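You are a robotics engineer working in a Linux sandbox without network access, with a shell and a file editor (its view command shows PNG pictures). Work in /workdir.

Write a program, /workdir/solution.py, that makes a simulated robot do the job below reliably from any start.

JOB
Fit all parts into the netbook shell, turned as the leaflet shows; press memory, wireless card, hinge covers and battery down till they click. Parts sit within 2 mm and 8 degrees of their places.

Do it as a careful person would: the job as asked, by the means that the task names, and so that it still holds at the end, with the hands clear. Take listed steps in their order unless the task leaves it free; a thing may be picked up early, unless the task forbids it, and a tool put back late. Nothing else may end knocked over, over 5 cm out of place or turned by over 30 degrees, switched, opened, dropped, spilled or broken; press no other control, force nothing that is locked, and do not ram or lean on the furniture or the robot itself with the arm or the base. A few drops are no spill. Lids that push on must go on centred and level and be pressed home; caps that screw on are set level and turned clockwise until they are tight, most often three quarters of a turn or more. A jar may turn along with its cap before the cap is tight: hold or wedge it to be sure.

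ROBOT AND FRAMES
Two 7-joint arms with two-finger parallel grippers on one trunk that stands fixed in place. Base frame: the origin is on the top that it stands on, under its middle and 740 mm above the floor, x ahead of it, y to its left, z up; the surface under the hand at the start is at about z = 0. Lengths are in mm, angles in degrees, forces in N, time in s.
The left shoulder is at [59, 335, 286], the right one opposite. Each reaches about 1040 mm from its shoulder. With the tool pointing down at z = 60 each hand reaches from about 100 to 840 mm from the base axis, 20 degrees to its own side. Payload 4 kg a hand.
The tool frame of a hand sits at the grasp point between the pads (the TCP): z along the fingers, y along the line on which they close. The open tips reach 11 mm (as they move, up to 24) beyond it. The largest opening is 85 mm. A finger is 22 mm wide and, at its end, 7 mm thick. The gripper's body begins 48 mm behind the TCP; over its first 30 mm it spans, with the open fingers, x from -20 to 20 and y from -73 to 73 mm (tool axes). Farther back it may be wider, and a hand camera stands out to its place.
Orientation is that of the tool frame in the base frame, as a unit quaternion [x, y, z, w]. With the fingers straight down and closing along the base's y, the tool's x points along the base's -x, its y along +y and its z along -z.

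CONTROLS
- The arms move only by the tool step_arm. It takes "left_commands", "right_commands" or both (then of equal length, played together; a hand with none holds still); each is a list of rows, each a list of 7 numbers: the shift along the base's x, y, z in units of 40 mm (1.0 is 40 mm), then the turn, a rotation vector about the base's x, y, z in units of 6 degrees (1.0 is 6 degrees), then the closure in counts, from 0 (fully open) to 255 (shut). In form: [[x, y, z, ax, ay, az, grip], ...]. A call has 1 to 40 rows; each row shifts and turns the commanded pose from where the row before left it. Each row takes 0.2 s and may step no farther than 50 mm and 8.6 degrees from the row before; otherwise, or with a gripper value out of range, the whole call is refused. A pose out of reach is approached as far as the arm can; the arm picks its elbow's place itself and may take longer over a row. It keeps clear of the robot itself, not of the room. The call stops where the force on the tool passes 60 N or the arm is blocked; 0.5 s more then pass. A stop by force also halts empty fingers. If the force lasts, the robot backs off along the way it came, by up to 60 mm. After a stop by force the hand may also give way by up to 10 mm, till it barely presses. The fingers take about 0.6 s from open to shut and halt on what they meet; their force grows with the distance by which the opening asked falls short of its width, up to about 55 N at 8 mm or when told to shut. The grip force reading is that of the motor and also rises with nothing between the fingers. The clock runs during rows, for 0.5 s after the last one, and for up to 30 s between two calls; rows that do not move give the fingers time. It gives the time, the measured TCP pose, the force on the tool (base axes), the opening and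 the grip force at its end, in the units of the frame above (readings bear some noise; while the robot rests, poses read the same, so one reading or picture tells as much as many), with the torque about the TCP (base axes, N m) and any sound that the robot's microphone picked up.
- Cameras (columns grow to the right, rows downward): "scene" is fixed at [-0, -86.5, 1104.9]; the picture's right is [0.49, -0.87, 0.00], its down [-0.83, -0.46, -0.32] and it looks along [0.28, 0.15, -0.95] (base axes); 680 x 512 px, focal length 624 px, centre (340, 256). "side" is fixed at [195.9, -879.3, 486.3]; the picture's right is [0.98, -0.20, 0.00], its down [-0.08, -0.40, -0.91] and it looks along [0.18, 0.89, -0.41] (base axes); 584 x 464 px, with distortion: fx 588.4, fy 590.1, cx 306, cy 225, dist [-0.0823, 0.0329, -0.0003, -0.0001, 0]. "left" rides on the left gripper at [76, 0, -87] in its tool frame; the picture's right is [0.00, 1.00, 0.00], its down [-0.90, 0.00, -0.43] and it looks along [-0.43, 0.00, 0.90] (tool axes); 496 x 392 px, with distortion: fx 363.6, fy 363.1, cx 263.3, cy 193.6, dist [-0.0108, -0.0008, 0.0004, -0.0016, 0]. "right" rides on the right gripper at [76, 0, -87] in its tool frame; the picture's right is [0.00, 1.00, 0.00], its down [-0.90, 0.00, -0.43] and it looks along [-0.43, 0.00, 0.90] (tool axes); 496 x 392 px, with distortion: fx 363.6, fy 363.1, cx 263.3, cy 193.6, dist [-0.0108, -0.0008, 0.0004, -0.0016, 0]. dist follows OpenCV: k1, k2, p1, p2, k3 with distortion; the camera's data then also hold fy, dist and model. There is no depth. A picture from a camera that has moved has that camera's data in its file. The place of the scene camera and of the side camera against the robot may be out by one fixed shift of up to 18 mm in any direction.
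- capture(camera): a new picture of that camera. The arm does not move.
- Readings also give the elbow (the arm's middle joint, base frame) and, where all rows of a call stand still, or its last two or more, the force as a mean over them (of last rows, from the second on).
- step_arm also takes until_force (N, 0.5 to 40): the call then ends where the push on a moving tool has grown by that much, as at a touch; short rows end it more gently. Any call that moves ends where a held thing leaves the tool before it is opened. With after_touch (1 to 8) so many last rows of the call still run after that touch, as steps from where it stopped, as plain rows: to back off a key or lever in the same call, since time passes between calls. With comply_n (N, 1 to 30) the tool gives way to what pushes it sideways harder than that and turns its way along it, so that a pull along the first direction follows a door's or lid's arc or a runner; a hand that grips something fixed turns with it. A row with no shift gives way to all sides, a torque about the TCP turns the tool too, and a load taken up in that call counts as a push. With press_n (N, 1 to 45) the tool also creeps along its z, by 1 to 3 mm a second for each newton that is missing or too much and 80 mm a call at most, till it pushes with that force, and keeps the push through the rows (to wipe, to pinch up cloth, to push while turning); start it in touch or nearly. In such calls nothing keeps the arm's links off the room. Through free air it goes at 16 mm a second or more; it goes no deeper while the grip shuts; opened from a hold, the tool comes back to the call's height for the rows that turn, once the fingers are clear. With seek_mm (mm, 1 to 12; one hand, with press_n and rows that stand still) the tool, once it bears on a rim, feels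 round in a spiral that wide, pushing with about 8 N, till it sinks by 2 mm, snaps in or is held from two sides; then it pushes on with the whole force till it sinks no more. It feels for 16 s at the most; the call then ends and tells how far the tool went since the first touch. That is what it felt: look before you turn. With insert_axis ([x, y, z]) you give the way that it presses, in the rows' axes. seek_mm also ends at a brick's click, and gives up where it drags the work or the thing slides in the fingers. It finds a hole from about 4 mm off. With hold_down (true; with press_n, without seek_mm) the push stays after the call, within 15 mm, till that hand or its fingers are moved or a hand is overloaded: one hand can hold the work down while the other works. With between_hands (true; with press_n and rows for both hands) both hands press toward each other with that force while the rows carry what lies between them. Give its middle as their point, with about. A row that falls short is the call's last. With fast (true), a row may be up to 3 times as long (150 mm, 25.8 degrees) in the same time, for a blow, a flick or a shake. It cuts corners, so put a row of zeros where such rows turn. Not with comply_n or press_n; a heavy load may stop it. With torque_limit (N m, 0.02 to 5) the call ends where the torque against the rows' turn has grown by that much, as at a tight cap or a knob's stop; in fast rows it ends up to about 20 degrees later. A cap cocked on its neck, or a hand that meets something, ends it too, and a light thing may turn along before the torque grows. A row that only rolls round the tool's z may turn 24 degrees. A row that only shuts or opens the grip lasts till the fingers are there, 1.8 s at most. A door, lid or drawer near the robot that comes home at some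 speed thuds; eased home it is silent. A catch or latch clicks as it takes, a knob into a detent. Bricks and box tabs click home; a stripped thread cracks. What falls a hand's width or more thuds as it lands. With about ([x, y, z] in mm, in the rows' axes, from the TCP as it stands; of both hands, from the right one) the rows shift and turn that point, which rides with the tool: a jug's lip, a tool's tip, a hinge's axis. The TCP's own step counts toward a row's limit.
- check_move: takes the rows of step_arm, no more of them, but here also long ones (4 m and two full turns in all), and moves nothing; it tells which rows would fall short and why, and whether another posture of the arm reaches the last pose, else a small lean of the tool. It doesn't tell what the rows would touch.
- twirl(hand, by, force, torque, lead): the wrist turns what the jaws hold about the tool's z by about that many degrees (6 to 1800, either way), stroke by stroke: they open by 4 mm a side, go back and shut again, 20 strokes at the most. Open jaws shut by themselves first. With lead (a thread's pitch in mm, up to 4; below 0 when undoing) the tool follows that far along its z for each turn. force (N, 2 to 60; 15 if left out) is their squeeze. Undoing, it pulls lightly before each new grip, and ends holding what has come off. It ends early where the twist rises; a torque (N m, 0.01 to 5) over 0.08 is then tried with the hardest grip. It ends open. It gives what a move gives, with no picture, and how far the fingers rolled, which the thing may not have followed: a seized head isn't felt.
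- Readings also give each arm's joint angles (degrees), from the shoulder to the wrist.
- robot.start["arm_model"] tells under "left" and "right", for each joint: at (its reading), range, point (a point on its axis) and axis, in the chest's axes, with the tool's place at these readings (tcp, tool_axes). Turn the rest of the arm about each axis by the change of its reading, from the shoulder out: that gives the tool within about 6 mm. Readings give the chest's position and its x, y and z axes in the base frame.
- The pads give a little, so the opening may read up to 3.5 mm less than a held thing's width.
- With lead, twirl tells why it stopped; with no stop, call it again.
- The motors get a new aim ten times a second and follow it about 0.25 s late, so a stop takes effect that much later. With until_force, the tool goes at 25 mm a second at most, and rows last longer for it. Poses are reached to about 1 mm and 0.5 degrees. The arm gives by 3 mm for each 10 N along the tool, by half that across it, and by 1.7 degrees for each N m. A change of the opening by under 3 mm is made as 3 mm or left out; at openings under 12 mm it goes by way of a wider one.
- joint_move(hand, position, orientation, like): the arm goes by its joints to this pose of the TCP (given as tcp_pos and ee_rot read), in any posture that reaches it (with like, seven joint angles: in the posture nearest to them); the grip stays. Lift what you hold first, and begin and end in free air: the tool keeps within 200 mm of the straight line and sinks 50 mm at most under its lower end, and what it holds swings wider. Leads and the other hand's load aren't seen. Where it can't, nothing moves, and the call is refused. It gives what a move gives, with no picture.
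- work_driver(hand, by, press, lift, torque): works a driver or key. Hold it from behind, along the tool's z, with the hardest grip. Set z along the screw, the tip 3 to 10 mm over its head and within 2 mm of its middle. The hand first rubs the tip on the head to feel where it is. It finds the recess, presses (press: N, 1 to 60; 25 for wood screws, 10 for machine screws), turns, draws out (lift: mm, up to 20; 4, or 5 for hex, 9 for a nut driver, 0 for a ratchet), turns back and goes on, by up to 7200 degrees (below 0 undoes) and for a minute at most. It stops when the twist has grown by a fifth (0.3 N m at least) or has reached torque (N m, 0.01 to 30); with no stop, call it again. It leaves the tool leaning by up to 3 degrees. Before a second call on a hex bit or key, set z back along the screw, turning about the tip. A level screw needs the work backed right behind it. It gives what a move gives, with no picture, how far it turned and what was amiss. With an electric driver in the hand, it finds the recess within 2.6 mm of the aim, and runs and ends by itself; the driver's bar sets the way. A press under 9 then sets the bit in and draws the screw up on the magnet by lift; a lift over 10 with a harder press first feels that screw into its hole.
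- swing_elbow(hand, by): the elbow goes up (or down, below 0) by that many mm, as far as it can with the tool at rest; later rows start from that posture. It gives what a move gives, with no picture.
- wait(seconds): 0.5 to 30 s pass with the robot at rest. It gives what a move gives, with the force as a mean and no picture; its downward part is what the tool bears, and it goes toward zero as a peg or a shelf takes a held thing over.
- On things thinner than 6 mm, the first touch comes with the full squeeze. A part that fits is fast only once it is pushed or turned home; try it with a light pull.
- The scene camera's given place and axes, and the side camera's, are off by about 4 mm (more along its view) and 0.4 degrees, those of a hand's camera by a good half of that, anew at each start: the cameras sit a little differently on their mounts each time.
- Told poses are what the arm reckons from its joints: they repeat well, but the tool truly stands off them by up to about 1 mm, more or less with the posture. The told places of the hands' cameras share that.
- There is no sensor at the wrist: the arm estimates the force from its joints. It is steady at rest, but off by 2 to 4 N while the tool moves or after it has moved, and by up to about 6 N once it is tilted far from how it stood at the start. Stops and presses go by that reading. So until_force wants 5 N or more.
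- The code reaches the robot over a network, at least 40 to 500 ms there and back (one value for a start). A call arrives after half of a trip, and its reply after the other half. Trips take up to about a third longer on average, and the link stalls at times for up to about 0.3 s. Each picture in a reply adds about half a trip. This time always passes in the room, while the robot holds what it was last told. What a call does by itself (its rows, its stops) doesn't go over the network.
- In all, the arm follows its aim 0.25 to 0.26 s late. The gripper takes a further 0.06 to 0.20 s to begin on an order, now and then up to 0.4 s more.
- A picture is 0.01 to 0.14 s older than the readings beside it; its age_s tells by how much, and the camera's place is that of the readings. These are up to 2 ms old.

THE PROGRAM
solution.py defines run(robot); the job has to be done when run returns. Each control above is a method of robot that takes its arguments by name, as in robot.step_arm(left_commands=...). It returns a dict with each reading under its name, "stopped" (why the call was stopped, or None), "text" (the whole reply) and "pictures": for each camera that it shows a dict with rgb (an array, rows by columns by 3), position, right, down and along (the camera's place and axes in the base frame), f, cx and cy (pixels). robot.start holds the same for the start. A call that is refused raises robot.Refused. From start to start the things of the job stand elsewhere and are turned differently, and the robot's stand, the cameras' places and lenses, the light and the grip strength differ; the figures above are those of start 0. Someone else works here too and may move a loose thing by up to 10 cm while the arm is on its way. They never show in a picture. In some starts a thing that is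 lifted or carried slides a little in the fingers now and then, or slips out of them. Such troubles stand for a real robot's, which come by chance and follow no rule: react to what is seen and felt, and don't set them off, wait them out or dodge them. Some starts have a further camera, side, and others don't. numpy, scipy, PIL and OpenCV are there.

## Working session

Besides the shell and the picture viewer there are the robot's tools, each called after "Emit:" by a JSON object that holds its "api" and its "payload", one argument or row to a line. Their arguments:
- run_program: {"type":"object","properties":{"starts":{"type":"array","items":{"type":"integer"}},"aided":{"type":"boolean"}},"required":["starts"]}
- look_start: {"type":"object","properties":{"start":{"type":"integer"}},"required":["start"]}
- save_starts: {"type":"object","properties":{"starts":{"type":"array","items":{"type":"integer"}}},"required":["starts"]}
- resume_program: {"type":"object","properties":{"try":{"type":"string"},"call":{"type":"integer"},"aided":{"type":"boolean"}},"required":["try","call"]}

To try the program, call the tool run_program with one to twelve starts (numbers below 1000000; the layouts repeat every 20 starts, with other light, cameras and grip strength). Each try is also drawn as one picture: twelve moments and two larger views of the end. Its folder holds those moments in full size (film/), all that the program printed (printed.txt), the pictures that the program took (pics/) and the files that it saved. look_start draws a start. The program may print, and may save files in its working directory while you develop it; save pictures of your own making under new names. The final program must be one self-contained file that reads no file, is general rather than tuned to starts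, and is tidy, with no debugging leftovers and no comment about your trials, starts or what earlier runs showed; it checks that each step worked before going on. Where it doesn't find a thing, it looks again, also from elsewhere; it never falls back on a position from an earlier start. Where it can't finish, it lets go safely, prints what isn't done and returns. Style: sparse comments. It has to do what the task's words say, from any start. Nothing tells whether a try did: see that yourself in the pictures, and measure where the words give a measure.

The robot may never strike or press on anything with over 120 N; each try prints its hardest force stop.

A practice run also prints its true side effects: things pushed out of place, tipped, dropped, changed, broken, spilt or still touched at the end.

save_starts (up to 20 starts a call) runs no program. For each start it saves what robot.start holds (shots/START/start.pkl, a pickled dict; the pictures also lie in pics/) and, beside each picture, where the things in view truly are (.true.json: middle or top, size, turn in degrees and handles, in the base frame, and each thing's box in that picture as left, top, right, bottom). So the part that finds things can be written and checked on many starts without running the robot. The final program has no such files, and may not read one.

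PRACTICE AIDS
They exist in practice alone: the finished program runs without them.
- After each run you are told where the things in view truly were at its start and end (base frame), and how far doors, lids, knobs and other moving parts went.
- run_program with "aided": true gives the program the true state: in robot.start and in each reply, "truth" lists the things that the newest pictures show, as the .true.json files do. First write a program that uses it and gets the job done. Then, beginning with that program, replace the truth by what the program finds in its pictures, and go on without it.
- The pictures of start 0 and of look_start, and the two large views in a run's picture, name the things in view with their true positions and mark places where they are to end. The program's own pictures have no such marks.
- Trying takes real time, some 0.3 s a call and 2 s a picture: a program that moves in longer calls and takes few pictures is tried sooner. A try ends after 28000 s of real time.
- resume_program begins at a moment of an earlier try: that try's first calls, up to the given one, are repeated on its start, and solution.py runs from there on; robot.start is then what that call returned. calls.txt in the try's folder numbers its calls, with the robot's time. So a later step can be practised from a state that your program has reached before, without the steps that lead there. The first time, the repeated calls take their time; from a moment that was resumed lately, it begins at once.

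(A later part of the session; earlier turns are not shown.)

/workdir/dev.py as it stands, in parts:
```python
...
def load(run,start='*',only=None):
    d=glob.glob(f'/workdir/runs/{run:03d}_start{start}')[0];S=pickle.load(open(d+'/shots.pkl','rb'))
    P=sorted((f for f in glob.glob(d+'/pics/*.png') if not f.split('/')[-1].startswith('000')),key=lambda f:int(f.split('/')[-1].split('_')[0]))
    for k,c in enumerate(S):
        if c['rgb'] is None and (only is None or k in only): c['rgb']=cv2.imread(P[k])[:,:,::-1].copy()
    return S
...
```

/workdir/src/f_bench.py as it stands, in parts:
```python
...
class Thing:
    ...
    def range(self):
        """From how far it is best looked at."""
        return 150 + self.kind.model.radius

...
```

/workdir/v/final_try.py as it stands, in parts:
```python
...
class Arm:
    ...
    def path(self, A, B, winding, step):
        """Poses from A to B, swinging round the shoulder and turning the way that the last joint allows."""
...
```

Emit:
{"api": "run_program", "payload": {
  "starts": [100,101,102,103,104,105,106,107,108,109]
}}

```text
start 100: the program ran to its end; ended at 1606 s after 1057 calls; force stops 0; side effects: none; picture: runs/021_start100/film.png
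truly, at the start (base frame, mm): green main board middle [451.0, 347.0, 16.0], turned -20.0 degrees; coin cell middle [196.0, 315.0, 18.0], turned -90.0 degrees; copper heat sink middle [415.0, 186.0, 14.0], turned 170.0 degrees; flat fan middle [327.0, 321.0, 14.0], turned -101.0 degrees; port board middle [409.0, -254.0, 19.0], turned -136.0 degrees; flash drive middle [436.0, -205.0, 13.0], turned -94.0 degrees; card reader middle [351.0, -198.0, 14.0], turned -110.0 degrees; charging inlet middle [339.0, -298.0, 16.0], turned -109.0 degrees; netbook speaker middle [126.0, 272.0, 8.0], turned -176.0 degrees; drive buffer middle [462.0, -327.0, 15.0], turned 0.0 degrees; lid hinge middle [483.0, 7.0, 14.0], turned 2.0 degrees; netbook speaker middle [44.0, 83.0, 8.0], turned -50.0 degrees; drive buffer middle [492.0, -363.0, 7.0], turned -107.0 degrees; lid hinge middle [274.0, -279.0, 17.0], turned 80.0 degrees; blue memory module middle [256.0, 290.0, 17.0], turned -90.0 degrees; wireless card middle [259.0, 200.0, 17.0], turned -84.0 degrees
truly, at the end (base frame, mm): green main board middle [346.0, 53.0, 22.0], turned -90.0 degrees; coin cell middle [322.0, 85.0, 20.0], turned -108.0 degrees; copper heat sink middle [363.0, 75.0, 23.0], turned 90.0 degrees; flat fan middle [363.0, -52.0, 17.0], turned -180.0 degrees; port board middle [330.0, -102.0, 20.0], turned -90.0 degrees; flash drive middle [290.0, -55.0, 16.0], turned -90.0 degrees; card reader middle [282.0, 50.0, 17.0], turned -90.0 degrees; charging inlet middle [374.0, -117.0, 19.0], turned -90.0 degrees; netbook speaker middle [283.0, 114.0, 19.0], turned 90.0 degrees; drive buffer middle [290.0, -19.0, 18.0], turned 47.0 degrees; lid hinge middle [415.0, 113.0, 20.0], turned -90.0 degrees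; netbook speaker middle [282.0, -114.0, 19.0], turned -90.0 degrees; drive buffer middle [290.0, -91.0, 18.0], turned -67.0 degrees; lid hinge middle [415.0, -114.0, 20.0], turned 90.0 degrees; blue memory module middle [321.0, 29.0, 20.0], turned -90.0 degrees; wireless card middle [367.0, 7.0, 20.0], turned -90.0 degrees
All parts are fitted, and those that click are pressed home.

start 101: the program ran to its end; ended at 1264 s after 963 calls; force stops 0; side effects: none; picture: runs/021_start101/film.png
truly, at the start (base frame, mm): green main board middle [396.0, 45.0, 20.0], turned -154.0 degrees; coin cell middle [199.0, -134.0, 18.0], turned -45.0 degrees; copper heat sink middle [478.0, -41.0, 14.0], turned -89.0 degrees; flat fan middle [275.0, -21.0, 14.0], turned 134.0 degrees; port board middle [749.0, -491.0, 14.0], turned -60.0 degrees; flash drive middle [736.0, -332.0, 13.0], turned -49.0 degrees; card reader middle [696.0, -366.0, 14.0], turned -18.0 degrees; charging inlet middle [840.0, -361.0, 8.0], turned 176.0 degrees; netbook speaker middle [234.0, -417.0, 8.0], turned -62.0 degrees; drive buffer middle [810.0, -450.0, 15.0], turned -160.0 degrees; lid hinge middle [624.0, -397.0, 17.0], turned 8.0 degrees; netbook speaker middle [328.0, -374.0, 8.0], turned 92.0 degrees; drive buffer middle [690.0, -416.0, 15.0], turned 77.0 degrees; lid hinge middle [639.0, -474.0, 17.0], turned -45.0 degrees; blue memory module middle [259.0, -109.0, 17.0], turned -45.0 degrees; wireless card middle [325.0, -170.0, 17.0], turned -39.0 degrees
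truly, at the end (base frame, mm): green main board middle [490.0, -213.0, 22.0], turned -45.0 degrees; coin cell middle [450.0, -207.0, 20.0], turned -27.0 degrees; copper heat sink middle [487.0, -185.0, 23.0], turned 135.0 degrees; flat fan middle [576.0, -275.0, 17.0], turned 45.0 degrees; port board middle [588.0, -333.0, 20.0], turned -45.0 degrees; flash drive middle [526.0, -328.0, 16.0], turned -45.0 degrees; card reader middle [446.0, -260.0, 17.0], turned -46.0 degrees; charging inlet middle [630.0, -313.0, 19.0], turned 135.0 degrees; netbook speaker middle [563.0, -375.0, 19.0], turned -45.0 degrees; drive buffer middle [552.0, -354.0, 18.0], turned -50.0 degrees; lid hinge middle [496.0, -119.0, 20.0], turned -45.0 degrees; netbook speaker middle [402.0, -213.0, 19.0], turned 135.0 degrees; drive buffer middle [501.0, -303.0, 18.0], turned 94.0 degrees; lid hinge middle [657.0, -281.0, 20.0], turned -45.0 degrees; blue memory module middle [490.0, -246.0, 20.0], turned -45.0 degrees; wireless card middle [538.0, -230.0, 20.0], turned -45.0 degrees
All parts are fitted, and those that click are pressed home.

start 102: the program ran to its end; ended at 1501 s after 1022 calls; force stops 0; side effects: none; picture: runs/021_start102/film.png
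truly, at the start (base frame, mm): green main board middle [471.0, 353.0, 16.0], turned 75.0 degrees; coin cell middle [196.0, 315.0, 18.0], turned -90.0 degrees; copper heat sink middle [323.0, 212.0, 14.0], turned -95.0 degrees; flat fan middle [340.0, 290.0, 14.0], turned 6.0 degrees; port board middle [450.0, -296.0, 21.0], turned -135.0 degrees; flash drive middle [449.0, -223.0, 13.0], turned -88.0 degrees; card reader middle [364.0, -168.0, 14.0], turned 46.0 degrees; charging inlet middle [489.0, -364.0, 8.0], turned -46.0 degrees; netbook speaker middle [79.0, 168.0, 8.0], turned -42.0 degrees; drive buffer middle [437.0, -364.0, 7.0], turned 61.0 degrees; lid hinge middle [299.0, -190.0, 17.0], turned -95.0 degrees; netbook speaker middle [189.0, 260.0, 16.0], turned -140.0 degrees; drive buffer middle [409.0, -358.0, 5.0], turned -180.0 degrees; lid hinge middle [266.0, -271.0, 17.0], turned -58.0 degrees; blue memory module middle [256.0, 290.0, 17.0], turned -90.0 degrees; wireless card middle [259.0, 200.0, 17.0], turned -84.0 degrees
truly, at the end (base frame, mm): green main board middle [345.0, 53.0, 22.0], turned -90.0 degrees; coin cell middle [322.0, 85.0, 20.0], turned -112.0 degrees; copper heat sink middle [363.0, 76.0, 23.0], turned -90.0 degrees; flat fan middle [363.0, -52.0, 17.0], turned 0.0 degrees; port board middle [330.0, -102.0, 20.0], turned -90.0 degrees; flash drive middle [290.0, -55.0, 16.0], turned -90.0 degrees; card reader middle [281.0, 50.0, 17.0], turned 90.0 degrees; charging inlet middle [374.0, -117.0, 19.0], turned 90.0 degrees; netbook speaker middle [283.0, -115.0, 19.0], turned -90.0 degrees; drive buffer middle [289.0, -91.0, 18.0], turned 111.0 degrees; lid hinge middle [415.0, 114.0, 20.0], turned -90.0 degrees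; netbook speaker middle [282.0, 113.0, 19.0], turned -90.0 degrees; drive buffer middle [289.0, -19.0, 18.0], turned 140.0 degrees; lid hinge middle [416.0, -114.0, 20.0], turned -90.0 degrees; blue memory module middle [322.0, 29.0, 20.0], turned -90.0 degrees; wireless card middle [368.0, 7.0, 20.0], turned -90.0 degrees
All parts are fitted, and those that click are pressed home.

start 103: the program ran to its end; ended at 1713 s after 1149 calls; force stops 0; side effects: none; picture: runs/021_start103/film.png
truly, at the start (base frame, mm): green main board middle [511.0, 309.0, 21.0], turned -72.0 degrees; coin cell middle [246.0, 315.0, 18.0], turned -90.0 degrees; copper heat sink middle [373.0, 212.0, 14.0], turned -95.0 degrees; flat fan middle [371.0, 305.0, 14.0], turned -86.0 degrees; port board middle [489.0, -352.0, 14.0], turned 114.0 degrees; flash drive middle [486.0, -205.0, 13.0], turned -94.0 degrees; card reader middle [426.0, -210.0, 14.0], turned -101.0 degrees; charging inlet middle [469.0, -301.0, 16.0], turned -2.0 degrees; netbook speaker middle [172.0, 162.0, 8.0], turned -86.0 degrees; drive buffer middle [351.0, -286.0, 15.0], turned -88.0 degrees; lid hinge middle [355.0, -223.0, 17.0], turned 78.0 degrees; netbook speaker middle [290.0, 370.0, 10.0], turned 111.0 degrees; drive buffer middle [540.0, -286.0, 7.0], turned 27.0 degrees; lid hinge middle [321.0, -339.0, 17.0], turned -145.0 degrees; blue memory module middle [306.0, 290.0, 17.0], turned -90.0 degrees; wireless card middle [309.0, 200.0, 17.0], turned -84.0 degrees
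truly, at the end (base frame, mm): green main board middle [396.0, 52.0, 22.0], turned -90.0 degrees; coin cell middle [372.0, 84.0, 20.0], turned -116.0 degrees; copper heat sink middle [413.0, 74.0, 23.0], turned -90.0 degrees; flat fan middle [414.0, -53.0, 17.0], turned -90.0 degrees; port board middle [381.0, -103.0, 20.0], turned -90.0 degrees; flash drive middle [341.0, -56.0, 16.0], turned -90.0 degrees; card reader middle [332.0, 49.0, 17.0], turned -90.0 degrees; charging inlet middle [424.0, -118.0, 19.0], turned 90.0 degrees; netbook speaker middle [333.0, 113.0, 19.0], turned -90.0 degrees; drive buffer middle [340.0, -20.0, 18.0], turned -47.0 degrees; lid hinge middle [466.0, 113.0, 20.0], turned 90.0 degrees; netbook speaker middle [334.0, -115.0, 19.0], turned 90.0 degrees; drive buffer middle [340.0, -92.0, 18.0], turned -112.0 degrees; lid hinge middle [467.0, -114.0, 20.0], turned -90.0 degrees; blue memory module middle [372.0, 28.0, 20.0], turned -90.0 degrees; wireless card middle [418.0, 6.0, 20.0], turned -90.0 degrees
All parts are fitted, and those that click are pressed home.

start 104: the program ran to its end; ended at 1559 s after 988 calls; force stops 0; side effects: none; picture: runs/021_start104/film.png
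truly, at the start (base frame, mm): green main board middle [493.0, 277.0, 19.0], turned -124.0 degrees; coin cell middle [246.0, 265.0, 18.0], turned -90.0 degrees; copper heat sink middle [373.0, 162.0, 14.0], turned -95.0 degrees; flat fan middle [376.0, 304.0, 13.0], turned 83.0 degrees; port board middle [515.0, -324.0, 17.0], turned -122.0 degrees; flash drive middle [486.0, -255.0, 13.0], turned -94.0 degrees; card reader middle [530.0, -127.0, 12.0], turned 180.0 degrees; charging inlet middle [357.0, -306.0, 16.0], turned 169.0 degrees; netbook speaker middle [119.0, 155.0, 8.0], turned 40.0 degrees; drive buffer middle [315.0, -283.0, 15.0], turned -159.0 degrees; lid hinge middle [534.0, -188.0, 14.0], turned -10.0 degrees; netbook speaker middle [165.0, 275.0, 8.0], turned -5.0 degrees; drive buffer middle [373.0, -414.0, 7.0], turned -85.0 degrees; lid hinge middle [323.0, -369.0, 17.0], turned 108.0 degrees; blue memory module middle [306.0, 240.0, 17.0], turned -90.0 degrees; wireless card middle [309.0, 150.0, 17.0], turned -84.0 degrees
truly, at the end (base frame, mm): green main board middle [396.0, 3.0, 22.0], turned -90.0 degrees; coin cell middle [371.0, 35.0, 20.0], turned -114.0 degrees; copper heat sink middle [412.0, 25.0, 23.0], turned -90.0 degrees; flat fan middle [413.0, -101.0, 17.0], turned 0.0 degrees; port board middle [381.0, -151.0, 20.0], turned -90.0 degrees; flash drive middle [340.0, -104.0, 16.0], turned -90.0 degrees; card reader middle [332.0, 1.0, 17.0], turned 90.0 degrees; charging inlet middle [424.0, -166.0, 19.0], turned -90.0 degrees; netbook speaker middle [333.0, 64.0, 19.0], turned 90.0 degrees; drive buffer middle [340.0, -69.0, 18.0], turned -156.0 degrees; lid hinge middle [466.0, 65.0, 20.0], turned 90.0 degrees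; netbook speaker middle [334.0, -163.0, 19.0], turned 90.0 degrees; drive buffer middle [340.0, -141.0, 18.0], turned -31.0 degrees; lid hinge middle [466.0, -163.0, 20.0], turned 90.0 degrees; blue memory module middle [372.0, -21.0, 20.0], turned -90.0 degrees; wireless card middle [418.0, -43.0, 20.0], turned -90.0 degrees
All parts are fitted, and those that click are pressed home.

start 105: the program ran to its end; ended at 1546 s after 972 calls; force stops 0; side effects: none; picture: runs/021_start105/film.png
truly, at the start (base frame, mm): green main board middle [501.0, 295.0, 22.0], turned 176.0 degrees; coin cell middle [246.0, 315.0, 18.0], turned -90.0 degrees; copper heat sink middle [373.0, 212.0, 14.0], turned -95.0 degrees; flat fan middle [371.0, 305.0, 14.0], turned -86.0 degrees; port board middle [487.0, -259.0, 18.0], turned 120.0 degrees; flash drive middle [486.0, -205.0, 13.0], turned -94.0 degrees; card reader middle [407.0, -170.0, 14.0], turned -88.0 degrees; charging inlet middle [373.0, -244.0, 16.0], turned 29.0 degrees; netbook speaker middle [199.0, 218.0, 11.0], turned 117.0 degrees; drive buffer middle [364.0, -303.0, 15.0], turned -48.0 degrees; lid hinge middle [349.0, -190.0, 17.0], turned -95.0 degrees; netbook speaker middle [133.0, 203.0, 8.0], turned 8.0 degrees; drive buffer middle [334.0, -326.0, 15.0], turned 9.0 degrees; lid hinge middle [421.0, -354.0, 16.0], turned 18.0 degrees; blue memory module middle [306.0, 290.0, 17.0], turned -90.0 degrees; wireless card middle [309.0, 200.0, 17.0], turned -84.0 degrees
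truly, at the end (base frame, mm): green main board middle [394.0, 52.0, 22.0], turned -90.0 degrees; coin cell middle [370.0, 84.0, 20.0], turned -108.0 degrees; copper heat sink middle [411.0, 73.0, 23.0], turned -90.0 degrees; flat fan middle [412.0, -53.0, 17.0], turned -90.0 degrees; port board middle [379.0, -103.0, 20.0], turned -90.0 degrees; flash drive middle [339.0, -56.0, 16.0], turned -90.0 degrees; card reader middle [330.0, 49.0, 17.0], turned -90.0 degrees; charging inlet middle [423.0, -118.0, 19.0], turned 90.0 degrees; netbook speaker middle [331.0, 113.0, 19.0], turned 90.0 degrees; drive buffer middle [338.0, -20.0, 18.0], turned -8.0 degrees; lid hinge middle [464.0, 113.0, 20.0], turned -90.0 degrees; netbook speaker middle [332.0, -115.0, 19.0], turned -90.0 degrees; drive buffer middle [338.0, -92.0, 18.0], turned -26.0 degrees; lid hinge middle [464.0, -114.0, 20.0], turned 90.0 degrees; blue memory module middle [370.0, 28.0, 20.0], turned -90.0 degrees; wireless card middle [416.0, 6.0, 20.0], turned -88.0 degrees
All parts are fitted, and those that click are pressed home.

start 106: the program ran to its end; ended at 1380 s after 923 calls; force stops 0; side effects: none; picture: runs/021_start106/film.png
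truly, at the start (base frame, mm): green main board middle [487.0, 252.0, 15.0], turned 174.0 degrees; coin cell middle [246.0, 215.0, 18.0], turned -90.0 degrees; copper heat sink middle [380.0, 85.0, 14.0], turned -178.0 degrees; flat fan middle [371.0, 205.0, 14.0], turned -86.0 degrees; port board middle [334.0, -433.0, 14.0], turned -20.0 degrees; flash drive middle [486.0, -305.0, 13.0], turned -94.0 degrees; card reader middle [428.0, -284.0, 14.0], turned 5.0 degrees; charging inlet middle [446.0, -466.0, 8.0], turned -76.0 degrees; netbook speaker middle [180.0, 94.0, 8.0], turned 55.0 degrees; drive buffer middle [325.0, -358.0, 15.0], turned 179.0 degrees; lid hinge middle [371.0, -311.0, 17.0], turned 82.0 degrees; netbook speaker middle [135.0, 142.0, 8.0], turned -177.0 degrees; drive buffer middle [413.0, -412.0, 15.0], turned 134.0 degrees; lid hinge middle [501.0, -463.0, 14.0], turned 132.0 degrees; blue memory module middle [306.0, 190.0, 17.0], turned -90.0 degrees; wireless card middle [309.0, 100.0, 17.0], turned -84.0 degrees
truly, at the end (base frame, mm): green main board middle [396.0, -48.0, 22.0], turned -90.0 degrees; coin cell middle [372.0, -15.0, 20.0], turned -110.0 degrees; copper heat sink middle [413.0, -25.0, 23.0], turned -90.0 degrees; flat fan middle [413.0, -153.0, 17.0], turned -90.0 degrees; port board middle [380.0, -202.0, 20.0], turned -90.0 degrees; flash drive middle [341.0, -155.0, 16.0], turned -90.0 degrees; card reader middle [332.0, -51.0, 17.0], turned 90.0 degrees; charging inlet middle [425.0, -217.0, 19.0], turned -90.0 degrees; netbook speaker middle [333.0, 14.0, 19.0], turned 90.0 degrees; drive buffer middle [340.0, -120.0, 18.0], turned -113.0 degrees; lid hinge middle [466.0, 14.0, 20.0], turned 90.0 degrees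; netbook speaker middle [334.0, -215.0, 19.0], turned 90.0 degrees; drive buffer middle [340.0, -192.0, 18.0], turned 165.0 degrees; lid hinge middle [466.0, -214.0, 20.0], turned -90.0 degrees; blue memory module middle [372.0, -72.0, 20.0], turned -90.0 degrees; wireless card middle [418.0, -94.0, 20.0], turned -90.0 degrees
All parts are fitted, and those that click are pressed home.

start 107: the program ran to its end; ended at 1649 s after 968 calls; force stops 0; side effects: none; picture: runs/021_start107/film.png
truly, at the start (base frame, mm): green main board middle [419.0, 155.0, 23.0], turned -90.0 degrees; coin cell middle [196.0, 215.0, 18.0], turned -90.0 degrees; copper heat sink middle [323.0, 112.0, 14.0], turned -95.0 degrees; flat fan middle [332.0, 225.0, 14.0], turned -76.0 degrees; port board middle [415.0, -425.0, 18.0], turned 33.0 degrees; flash drive middle [436.0, -305.0, 13.0], turned -94.0 degrees; card reader middle [471.0, -106.0, 14.0], turned -94.0 degrees; charging inlet middle [355.0, -399.0, 16.0], turned 178.0 degrees; netbook speaker middle [161.0, 48.0, 14.0], turned 135.0 degrees; drive buffer middle [366.0, -445.0, 15.0], turned 22.0 degrees; lid hinge middle [312.0, -319.0, 17.0], turned 7.0 degrees; netbook speaker middle [90.0, -63.0, 8.0], turned -108.0 degrees; drive buffer middle [263.0, -301.0, 15.0], turned 40.0 degrees; lid hinge middle [291.0, -413.0, 17.0], turned -149.0 degrees; blue memory module middle [256.0, 190.0, 17.0], turned -90.0 degrees; wireless card middle [259.0, 100.0, 17.0], turned -84.0 degrees
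truly, at the end (base frame, mm): green main board middle [344.0, -50.0, 22.0], turned -90.0 degrees; coin cell middle [320.0, -18.0, 20.0], turned -112.0 degrees; copper heat sink middle [361.0, -27.0, 23.0], turned -90.0 degrees; flat fan middle [362.0, -154.0, 17.0], turned -89.0 degrees; port board middle [330.0, -204.0, 20.0], turned -90.0 degrees; flash drive middle [290.0, -158.0, 16.0], turned -90.0 degrees; card reader middle [281.0, -53.0, 17.0], turned -90.0 degrees; charging inlet middle [373.0, -220.0, 19.0], turned -90.0 degrees; netbook speaker middle [281.0, 11.0, 19.0], turned 90.0 degrees; drive buffer middle [289.0, -194.0, 18.0], turned 75.0 degrees; lid hinge middle [414.0, 12.0, 20.0], turned 90.0 degrees; netbook speaker middle [282.0, -217.0, 19.0], turned 90.0 degrees; drive buffer middle [289.0, -121.0, 18.0], turned 60.0 degrees; lid hinge middle [415.0, -216.0, 20.0], turned -90.0 degrees; blue memory module middle [320.0, -74.0, 20.0], turned -90.0 degrees; wireless card middle [366.0, -95.0, 20.0], turned -90.0 degrees
All parts are fitted, and those that click are pressed home.

start 108: the program ran to its end; ended at 1367 s after 924 calls; force stops 0; side effects: none; picture: runs/021_start108/film.png
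truly, at the start (base frame, mm): green main board middle [444.0, 332.0, 18.0], turned 142.0 degrees; coin cell middle [196.0, 315.0, 18.0], turned -90.0 degrees; copper heat sink middle [326.0, 192.0, 14.0], turned 76.0 degrees; flat fan middle [321.0, 305.0, 14.0], turned -86.0 degrees; port board middle [469.0, -229.0, 14.0], turned -180.0 degrees; flash drive middle [448.0, -173.0, 13.0], turned 89.0 degrees; card reader middle [385.0, -195.0, 14.0], turned 117.0 degrees; charging inlet middle [296.0, -304.0, 16.0], turned -80.0 degrees; netbook speaker middle [44.0, 115.0, 8.0], turned -114.0 degrees; drive buffer middle [475.0, -334.0, 15.0], turned 11.0 degrees; lid hinge middle [333.0, -199.0, 17.0], turned 7.0 degrees; netbook speaker middle [107.0, 124.0, 8.0], turned 87.0 degrees; drive buffer middle [298.0, -336.0, 15.0], turned 57.0 degrees; lid hinge middle [270.0, -164.0, 17.0], turned -176.0 degrees; blue memory module middle [256.0, 290.0, 17.0], turned -90.0 degrees; wireless card middle [259.0, 200.0, 17.0], turned -84.0 degrees
truly, at the end (base frame, mm): green main board middle [346.0, 53.0, 22.0], turned -90.0 degrees; coin cell middle [322.0, 85.0, 20.0], turned -101.0 degrees; copper heat sink middle [363.0, 75.0, 23.0], turned 91.0 degrees; flat fan middle [363.0, -52.0, 17.0], turned -90.0 degrees; port board middle [330.0, -102.0, 20.0], turned -90.0 degrees; flash drive middle [290.0, -55.0, 16.0], turned -90.0 degrees; card reader middle [282.0, 49.0, 17.0], turned 90.0 degrees; charging inlet middle [374.0, -117.0, 19.0], turned -90.0 degrees; netbook speaker middle [283.0, -114.0, 19.0], turned -90.0 degrees; drive buffer middle [290.0, -91.0, 18.0], turned 59.0 degrees; lid hinge middle [416.0, -114.0, 20.0], turned 90.0 degrees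; netbook speaker middle [283.0, 113.0, 19.0], turned 90.0 degrees; drive buffer middle [290.0, -19.0, 18.0], turned 144.0 degrees; lid hinge middle [416.0, 114.0, 20.0], turned -90.0 degrees; blue memory module middle [322.0, 29.0, 20.0], turned -90.0 degrees; wireless card middle [367.0, 7.0, 20.0], turned -90.0 degrees
All parts are fitted, and those that click are pressed home.

start 109: the program ran to its end; ended at 1326 s after 927 calls; force stops 0; side effects: none; picture: runs/021_start109/film.png
truly, at the start (base frame, mm): green main board middle [478.0, 324.0, 19.0], turned -112.0 degrees; coin cell middle [246.0, 315.0, 18.0], turned -90.0 degrees; copper heat sink middle [373.0, 212.0, 14.0], turned -95.0 degrees; flat fan middle [371.0, 305.0, 14.0], turned -86.0 degrees; port board middle [530.0, -250.0, 13.0], turned 24.0 degrees; flash drive middle [486.0, -205.0, 13.0], turned -94.0 degrees; card reader middle [419.0, -204.0, 14.0], turned 112.0 degrees; charging inlet middle [500.0, -364.0, 8.0], turned 0.0 degrees; netbook speaker middle [201.0, 217.0, 11.0], turned 75.0 degrees; drive buffer middle [541.0, -343.0, 7.0], turned -32.0 degrees; lid hinge middle [349.0, -190.0, 17.0], turned -95.0 degrees; netbook speaker middle [94.0, 184.0, 8.0], turned 157.0 degrees; drive buffer middle [364.0, -331.0, 15.0], turned -37.0 degrees; lid hinge middle [322.0, -265.0, 17.0], turned -85.0 degrees; blue memory module middle [306.0, 290.0, 17.0], turned -90.0 degrees; wireless card middle [309.0, 200.0, 17.0], turned -84.0 degrees
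truly, at the end (base frame, mm): green main board middle [396.0, 53.0, 22.0], turned -90.0 degrees; coin cell middle [372.0, 85.0, 20.0], turned -109.0 degrees; copper heat sink middle [413.0, 74.0, 23.0], turned -90.0 degrees; flat fan middle [413.0, -52.0, 17.0], turned -90.0 degrees; port board middle [380.0, -103.0, 20.0], turned -90.0 degrees; flash drive middle [340.0, -55.0, 16.0], turned -90.0 degrees; card reader middle [331.0, 50.0, 17.0], turned 90.0 degrees; charging inlet middle [424.0, -117.0, 19.0], turned 90.0 degrees; netbook speaker middle [333.0, 114.0, 19.0], turned 90.0 degrees; drive buffer middle [340.0, -91.0, 18.0], turned 14.0 degrees; lid hinge middle [465.0, 114.0, 20.0], turned -90.0 degrees; netbook speaker middle [333.0, -114.0, 19.0], turned 90.0 degrees; drive buffer middle [340.0, -19.0, 18.0], turned 19.0 degrees; lid hinge middle [466.0, -114.0, 20.0], turned -90.0 degrees; blue memory module middle [372.0, 29.0, 20.0], turned -90.0 degrees; wireless card middle [418.0, 7.0, 20.0], turned -90.0 degrees
All parts are fitted, and those that click are pressed home.
```

```bash
cd /workdir; ls runs/021_start100 | head; ls runs/021_start100/film | head -20; tail -5 runs/021_start100/calls.txt | cut -c1-250; grep -c snap runs/021_start10*/calls.txt; cat runs/021_start100/printed.txt | head -5; ls runs/021_start100/pics | sort -n | tail -8
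```

```text
calls.txt
film
film.png
pics
printed.txt
solution.py
00_0s.png
01_47s.png
02_103s.png
03_193s.png
04_271s.png
05_375s.png
06_569s.png
07_780s.png
08_965s.png
09_1134s.png
10_1402s.png
11_1606s.png
1053 1597.7 s step_arm
1054 1597.9 s capture
1055 1599.8 s check_move
1056 1604.7 s step_arm
1057 1606.2 s swing_elbow
runs/021_start100/calls.txt:0
runs/021_start101/calls.txt:0
runs/021_start102/calls.txt:0
runs/021_start103/calls.txt:0
runs/021_start104/calls.txt:0
runs/021_start105/calls.txt:0
runs/021_start106/calls.txt:0
runs/021_start107/calls.txt:0
runs/021_start108/calls.txt:0
runs/021_start109/calls.txt:0
All parts are fitted, and those that click are pressed home.
1104_left.json
1104_left.png
1107_left.json
1107_left.png
1110_left.json
1110_left.png
1113_left.json
1113_left.png
```

```bash
cd /workdir && cat > top.py <<'E'
# top.py run starts : the last hand picture of each try, flattened onto the shell's plane
import sys,glob,json,os,cv2,numpy as np
run,ims=sys.argv[1],[]
for st in sys.argv[2:]:
    fs=sorted((f for f in glob.glob(f'runs/{run}_start{st}/pics/*.json') if 'true' not in f),key=lambda f:int(os.path.basename(f).split('_')[0]))[-4:]
    cs=[json.load(open(f)) for f in fs];A=np.zeros((3,3));b=np.zeros(3)
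    for c in cs:
        d=np.array(c['along']);M=np.eye(3)-np.outer(d,d);A+=M;b+=M@np.array(c['position'])
    P=np.linalg.solve(A,b);yaw=np.radians(-45 if int(st)%20==1 else -90);X=np.array([np.cos(yaw),np.sin(yaw),0]);Y=np.array([-X[1],X[0],0])
    u,v=np.meshgrid(np.linspace(-145,145,500),np.linspace(102,-102,352));best=None
    for f,c in zip(fs,cs):
        p=np.r_[P[:2],22]+u[...,None]*X+v[...,None]*Y-np.array(c['position']);q=p@np.array([c['right'],c['down'],c['along']]).T
        mx,my=(q[...,0]/q[...,2]*c['f']+c['cx']).astype('f4'),(q[...,1]/q[...,2]*c['f']+c['cy']).astype('f4')
        hidden=((my>255)&((mx<135)|(mx>385))|(my>391)|(my<0)|(mx<0)|(mx>495)).mean()+.3*(1+c['along'][2])
        if best is None or hidden<best[0]: best=hidden,cv2.remap(cv2.imread(f[:-4]+'png'),mx,my,cv2.INTER_CUBIC)
    im=(255*(best[1]/255)**.75).astype('u1');cv2.putText(im,st,(4,18),0,.6,(0,0,255),2);ims.append(im)
while len(ims)%3: ims.append(ims[0]*0)
cv2.imwrite('v/top.png',np.vstack([np.hstack(ims[k:k+3]) for k in range(0,len(ims),3)]))
E
python3 top.py 021 100 101 102 103 104 105 106 107 108 109
```

```text
(no output)
```

View /workdir/v/top.png

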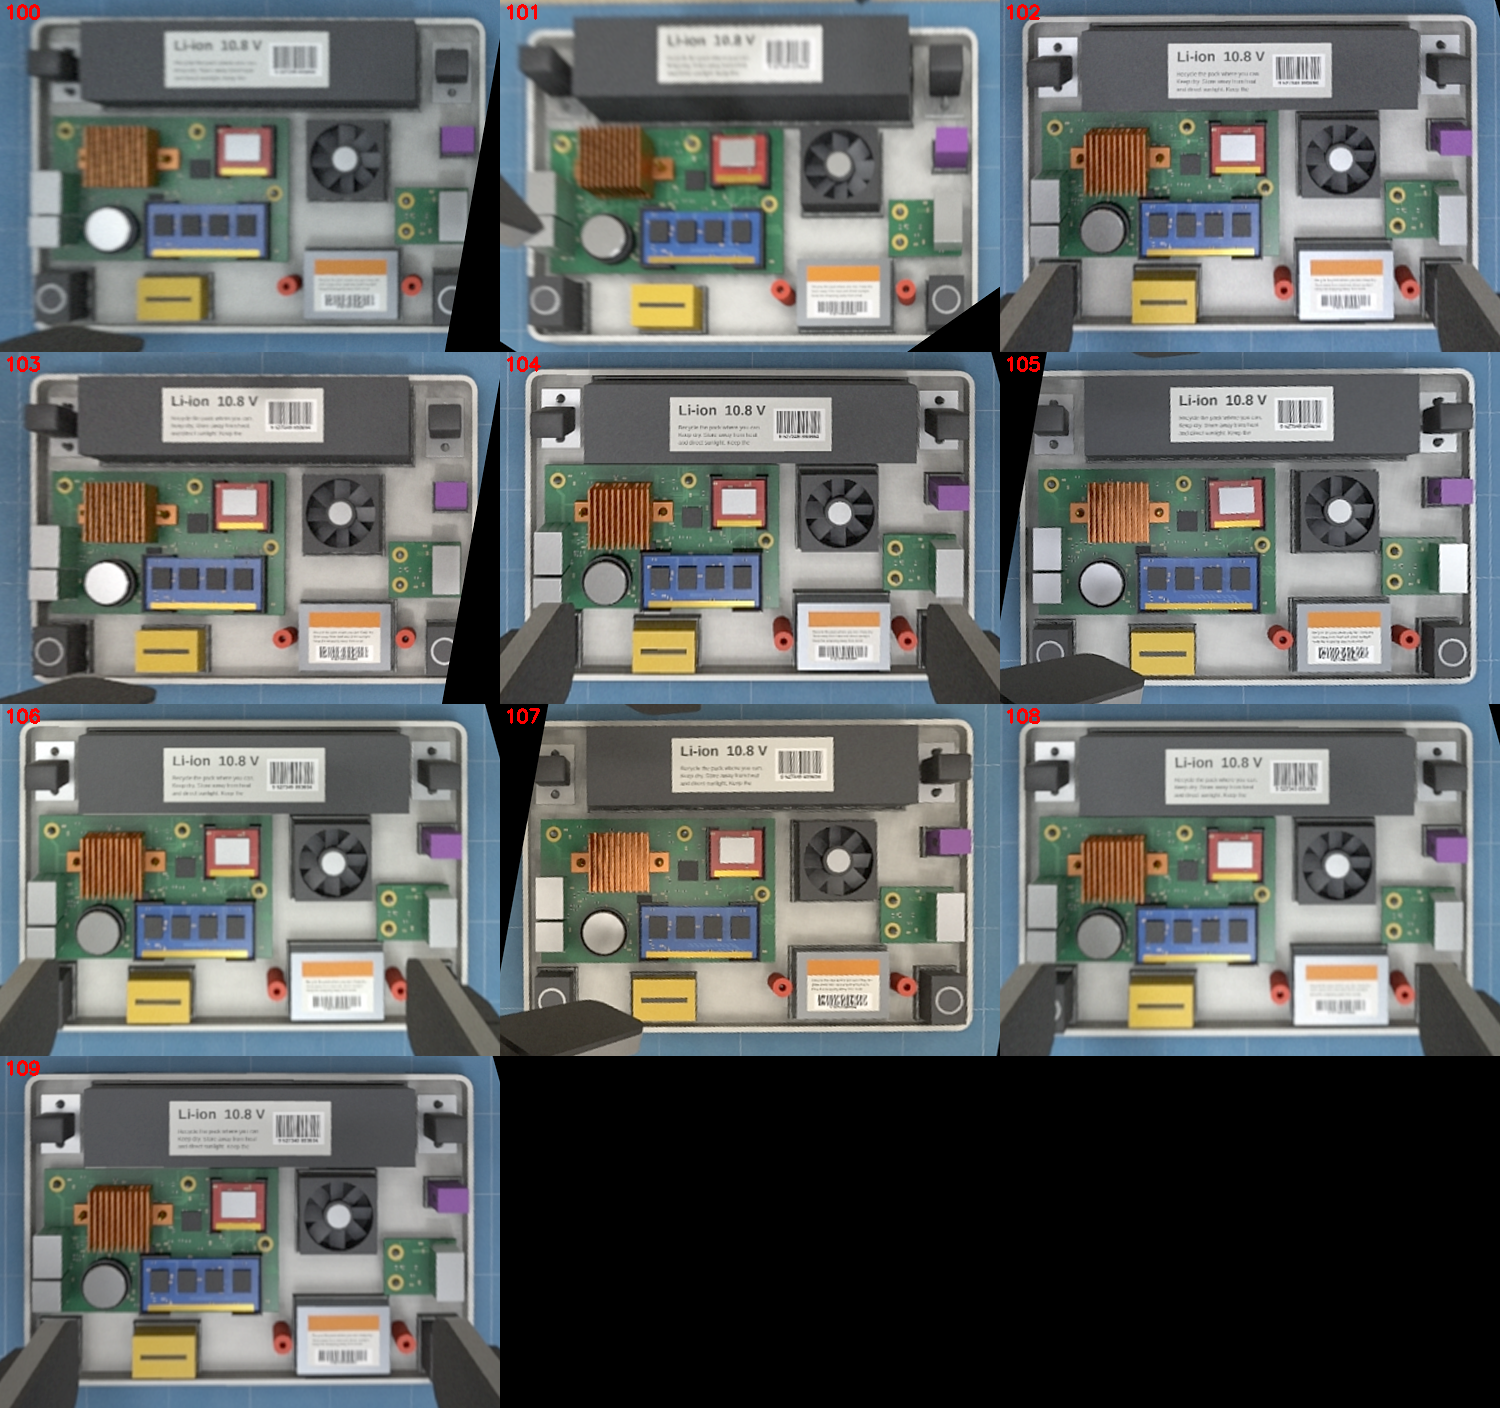

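```bash
cd /workdir && md5sum solution.py && wc -l solution.py && ls && cat top.py
```

```text
cf7aead880f36afd5e15e828075bbe06  solution.py
2539 solution.py
X18.pkl
__pycache__
at.py
at2.py
body.py
body_close.py
body_drop.py
body_flip.py
body_survey.py
body_thin.py
brief.py
c1.py
c10.py
c11.py
c12.py
c13.py
c14.py
c15.py
c16.py
c17.py
c18.py
c19.py
c2.py
c20.py
c21.py
c22.py
c3.py
c4.py
c5.py
c6.py
c7.py
c8.py
c9.py
cal.pkl
col.npy
coln.npy
dev.py
e1.py
e2.py
e3.py
ed.py
ev.py
ex.py
fake.py
fin.py
final.py
gains.pkl
geo.py
ih.py
k1.py
k2.py
k3.py
kin.py
land.py
lg.py
lint.py
m2.py
m20.py
m21.py
m22.py
m23.py
m24.py
m3.py
m4.py
m5.py
m6.py
m7.py
m_shell.py
mk.sh
mounts.pkl
old
ov.py
par_shell.pkl
par_shell2.pkl
pics
runs
rv.py
s1.py
s10.py
s11.py
s2.py
s3.py
s4.py
s5.py
s6.py
s7.py
s8.py
s9.py
sf.py
shots
sl.py
solution.py
spy.py
src
st.py
st2.py
st3.py
start0
sv.py
t1.py
t10.py
t11.py
t12.py
t13.py
t14.py
t2.py
t20.py
t21.py
t22.py
t23.py
t24.py
t3.py
t3d.py
t4.py
t5.py
t6.py
t7.py
t8.py
t9.py
top.py
untaken.py
v
# top.py run starts : the last hand picture of each try, flattened onto the shell's plane
import sys,glob,json,os,cv2,numpy as np
run,ims=sys.argv[1],[]
for st in sys.argv[2:]:
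    fs=sorted((f for f in glob.glob(f'runs/{run}_start{st}/pics/*.json') if 'true' not in f),key=lambda f:int(os.path.basename(f).split('_')[0]))[-4:]
    cs=[json.load(open(f)) for f in fs];A=np.zeros((3,3));b=np.zeros(3)
    for c in cs:
        d=np.array(c['along']);M=np.eye(3)-np.outer(d,d);A+=M;b+=M@np.array(c['position'])
    P=np.linalg.solve(A,b);yaw=np.radians(-45 if int(st)%20==1 else -90);X=np.array([np.cos(yaw),np.sin(yaw),0]);Y=np.array([-X[1],X[0],0])
    u,v=np.meshgrid(np.linspace(-145,145,500),np.linspace(102,-102,352));best=None
    for f,c in zip(fs,cs):
        p=np.r_[P[:2],22]+u[...,None]*X+v[...,None]*Y-np.array(c['position']);q=p@np.array([c['right'],c['down'],c['along']]).T
        mx,my=(q[...,0]/q[...,2]*c['f']+c['cx']).astype('f4'),(q[...,1]/q[...,2]*c['f']+c['cy']).astype('f4')
        hidden=((my>255)&((mx<135)|(mx>385))|(my>391)|(my<0)|(mx<0)|(mx>495)).mean()+.3*(1+c['along'][2])
        if best is None or hidden<best[0]: best=hidden,cv2.remap(cv2.imread(f[:-4]+'png'),mx,my,cv2.INTER_CUBIC)
    im=(255*(best[1]/255)**.75).astype('u1');cv2.putText(im,st,(4,18),0,.6,(0,0,255),2);ims.append(im)
while len(ims)%3: ims.append(ims[0]*0)
cv2.imwrite('v/top.png',np.vstack([np.hstack(ims[k:k+3]) for k in range(0,len(ims),3)]))
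```

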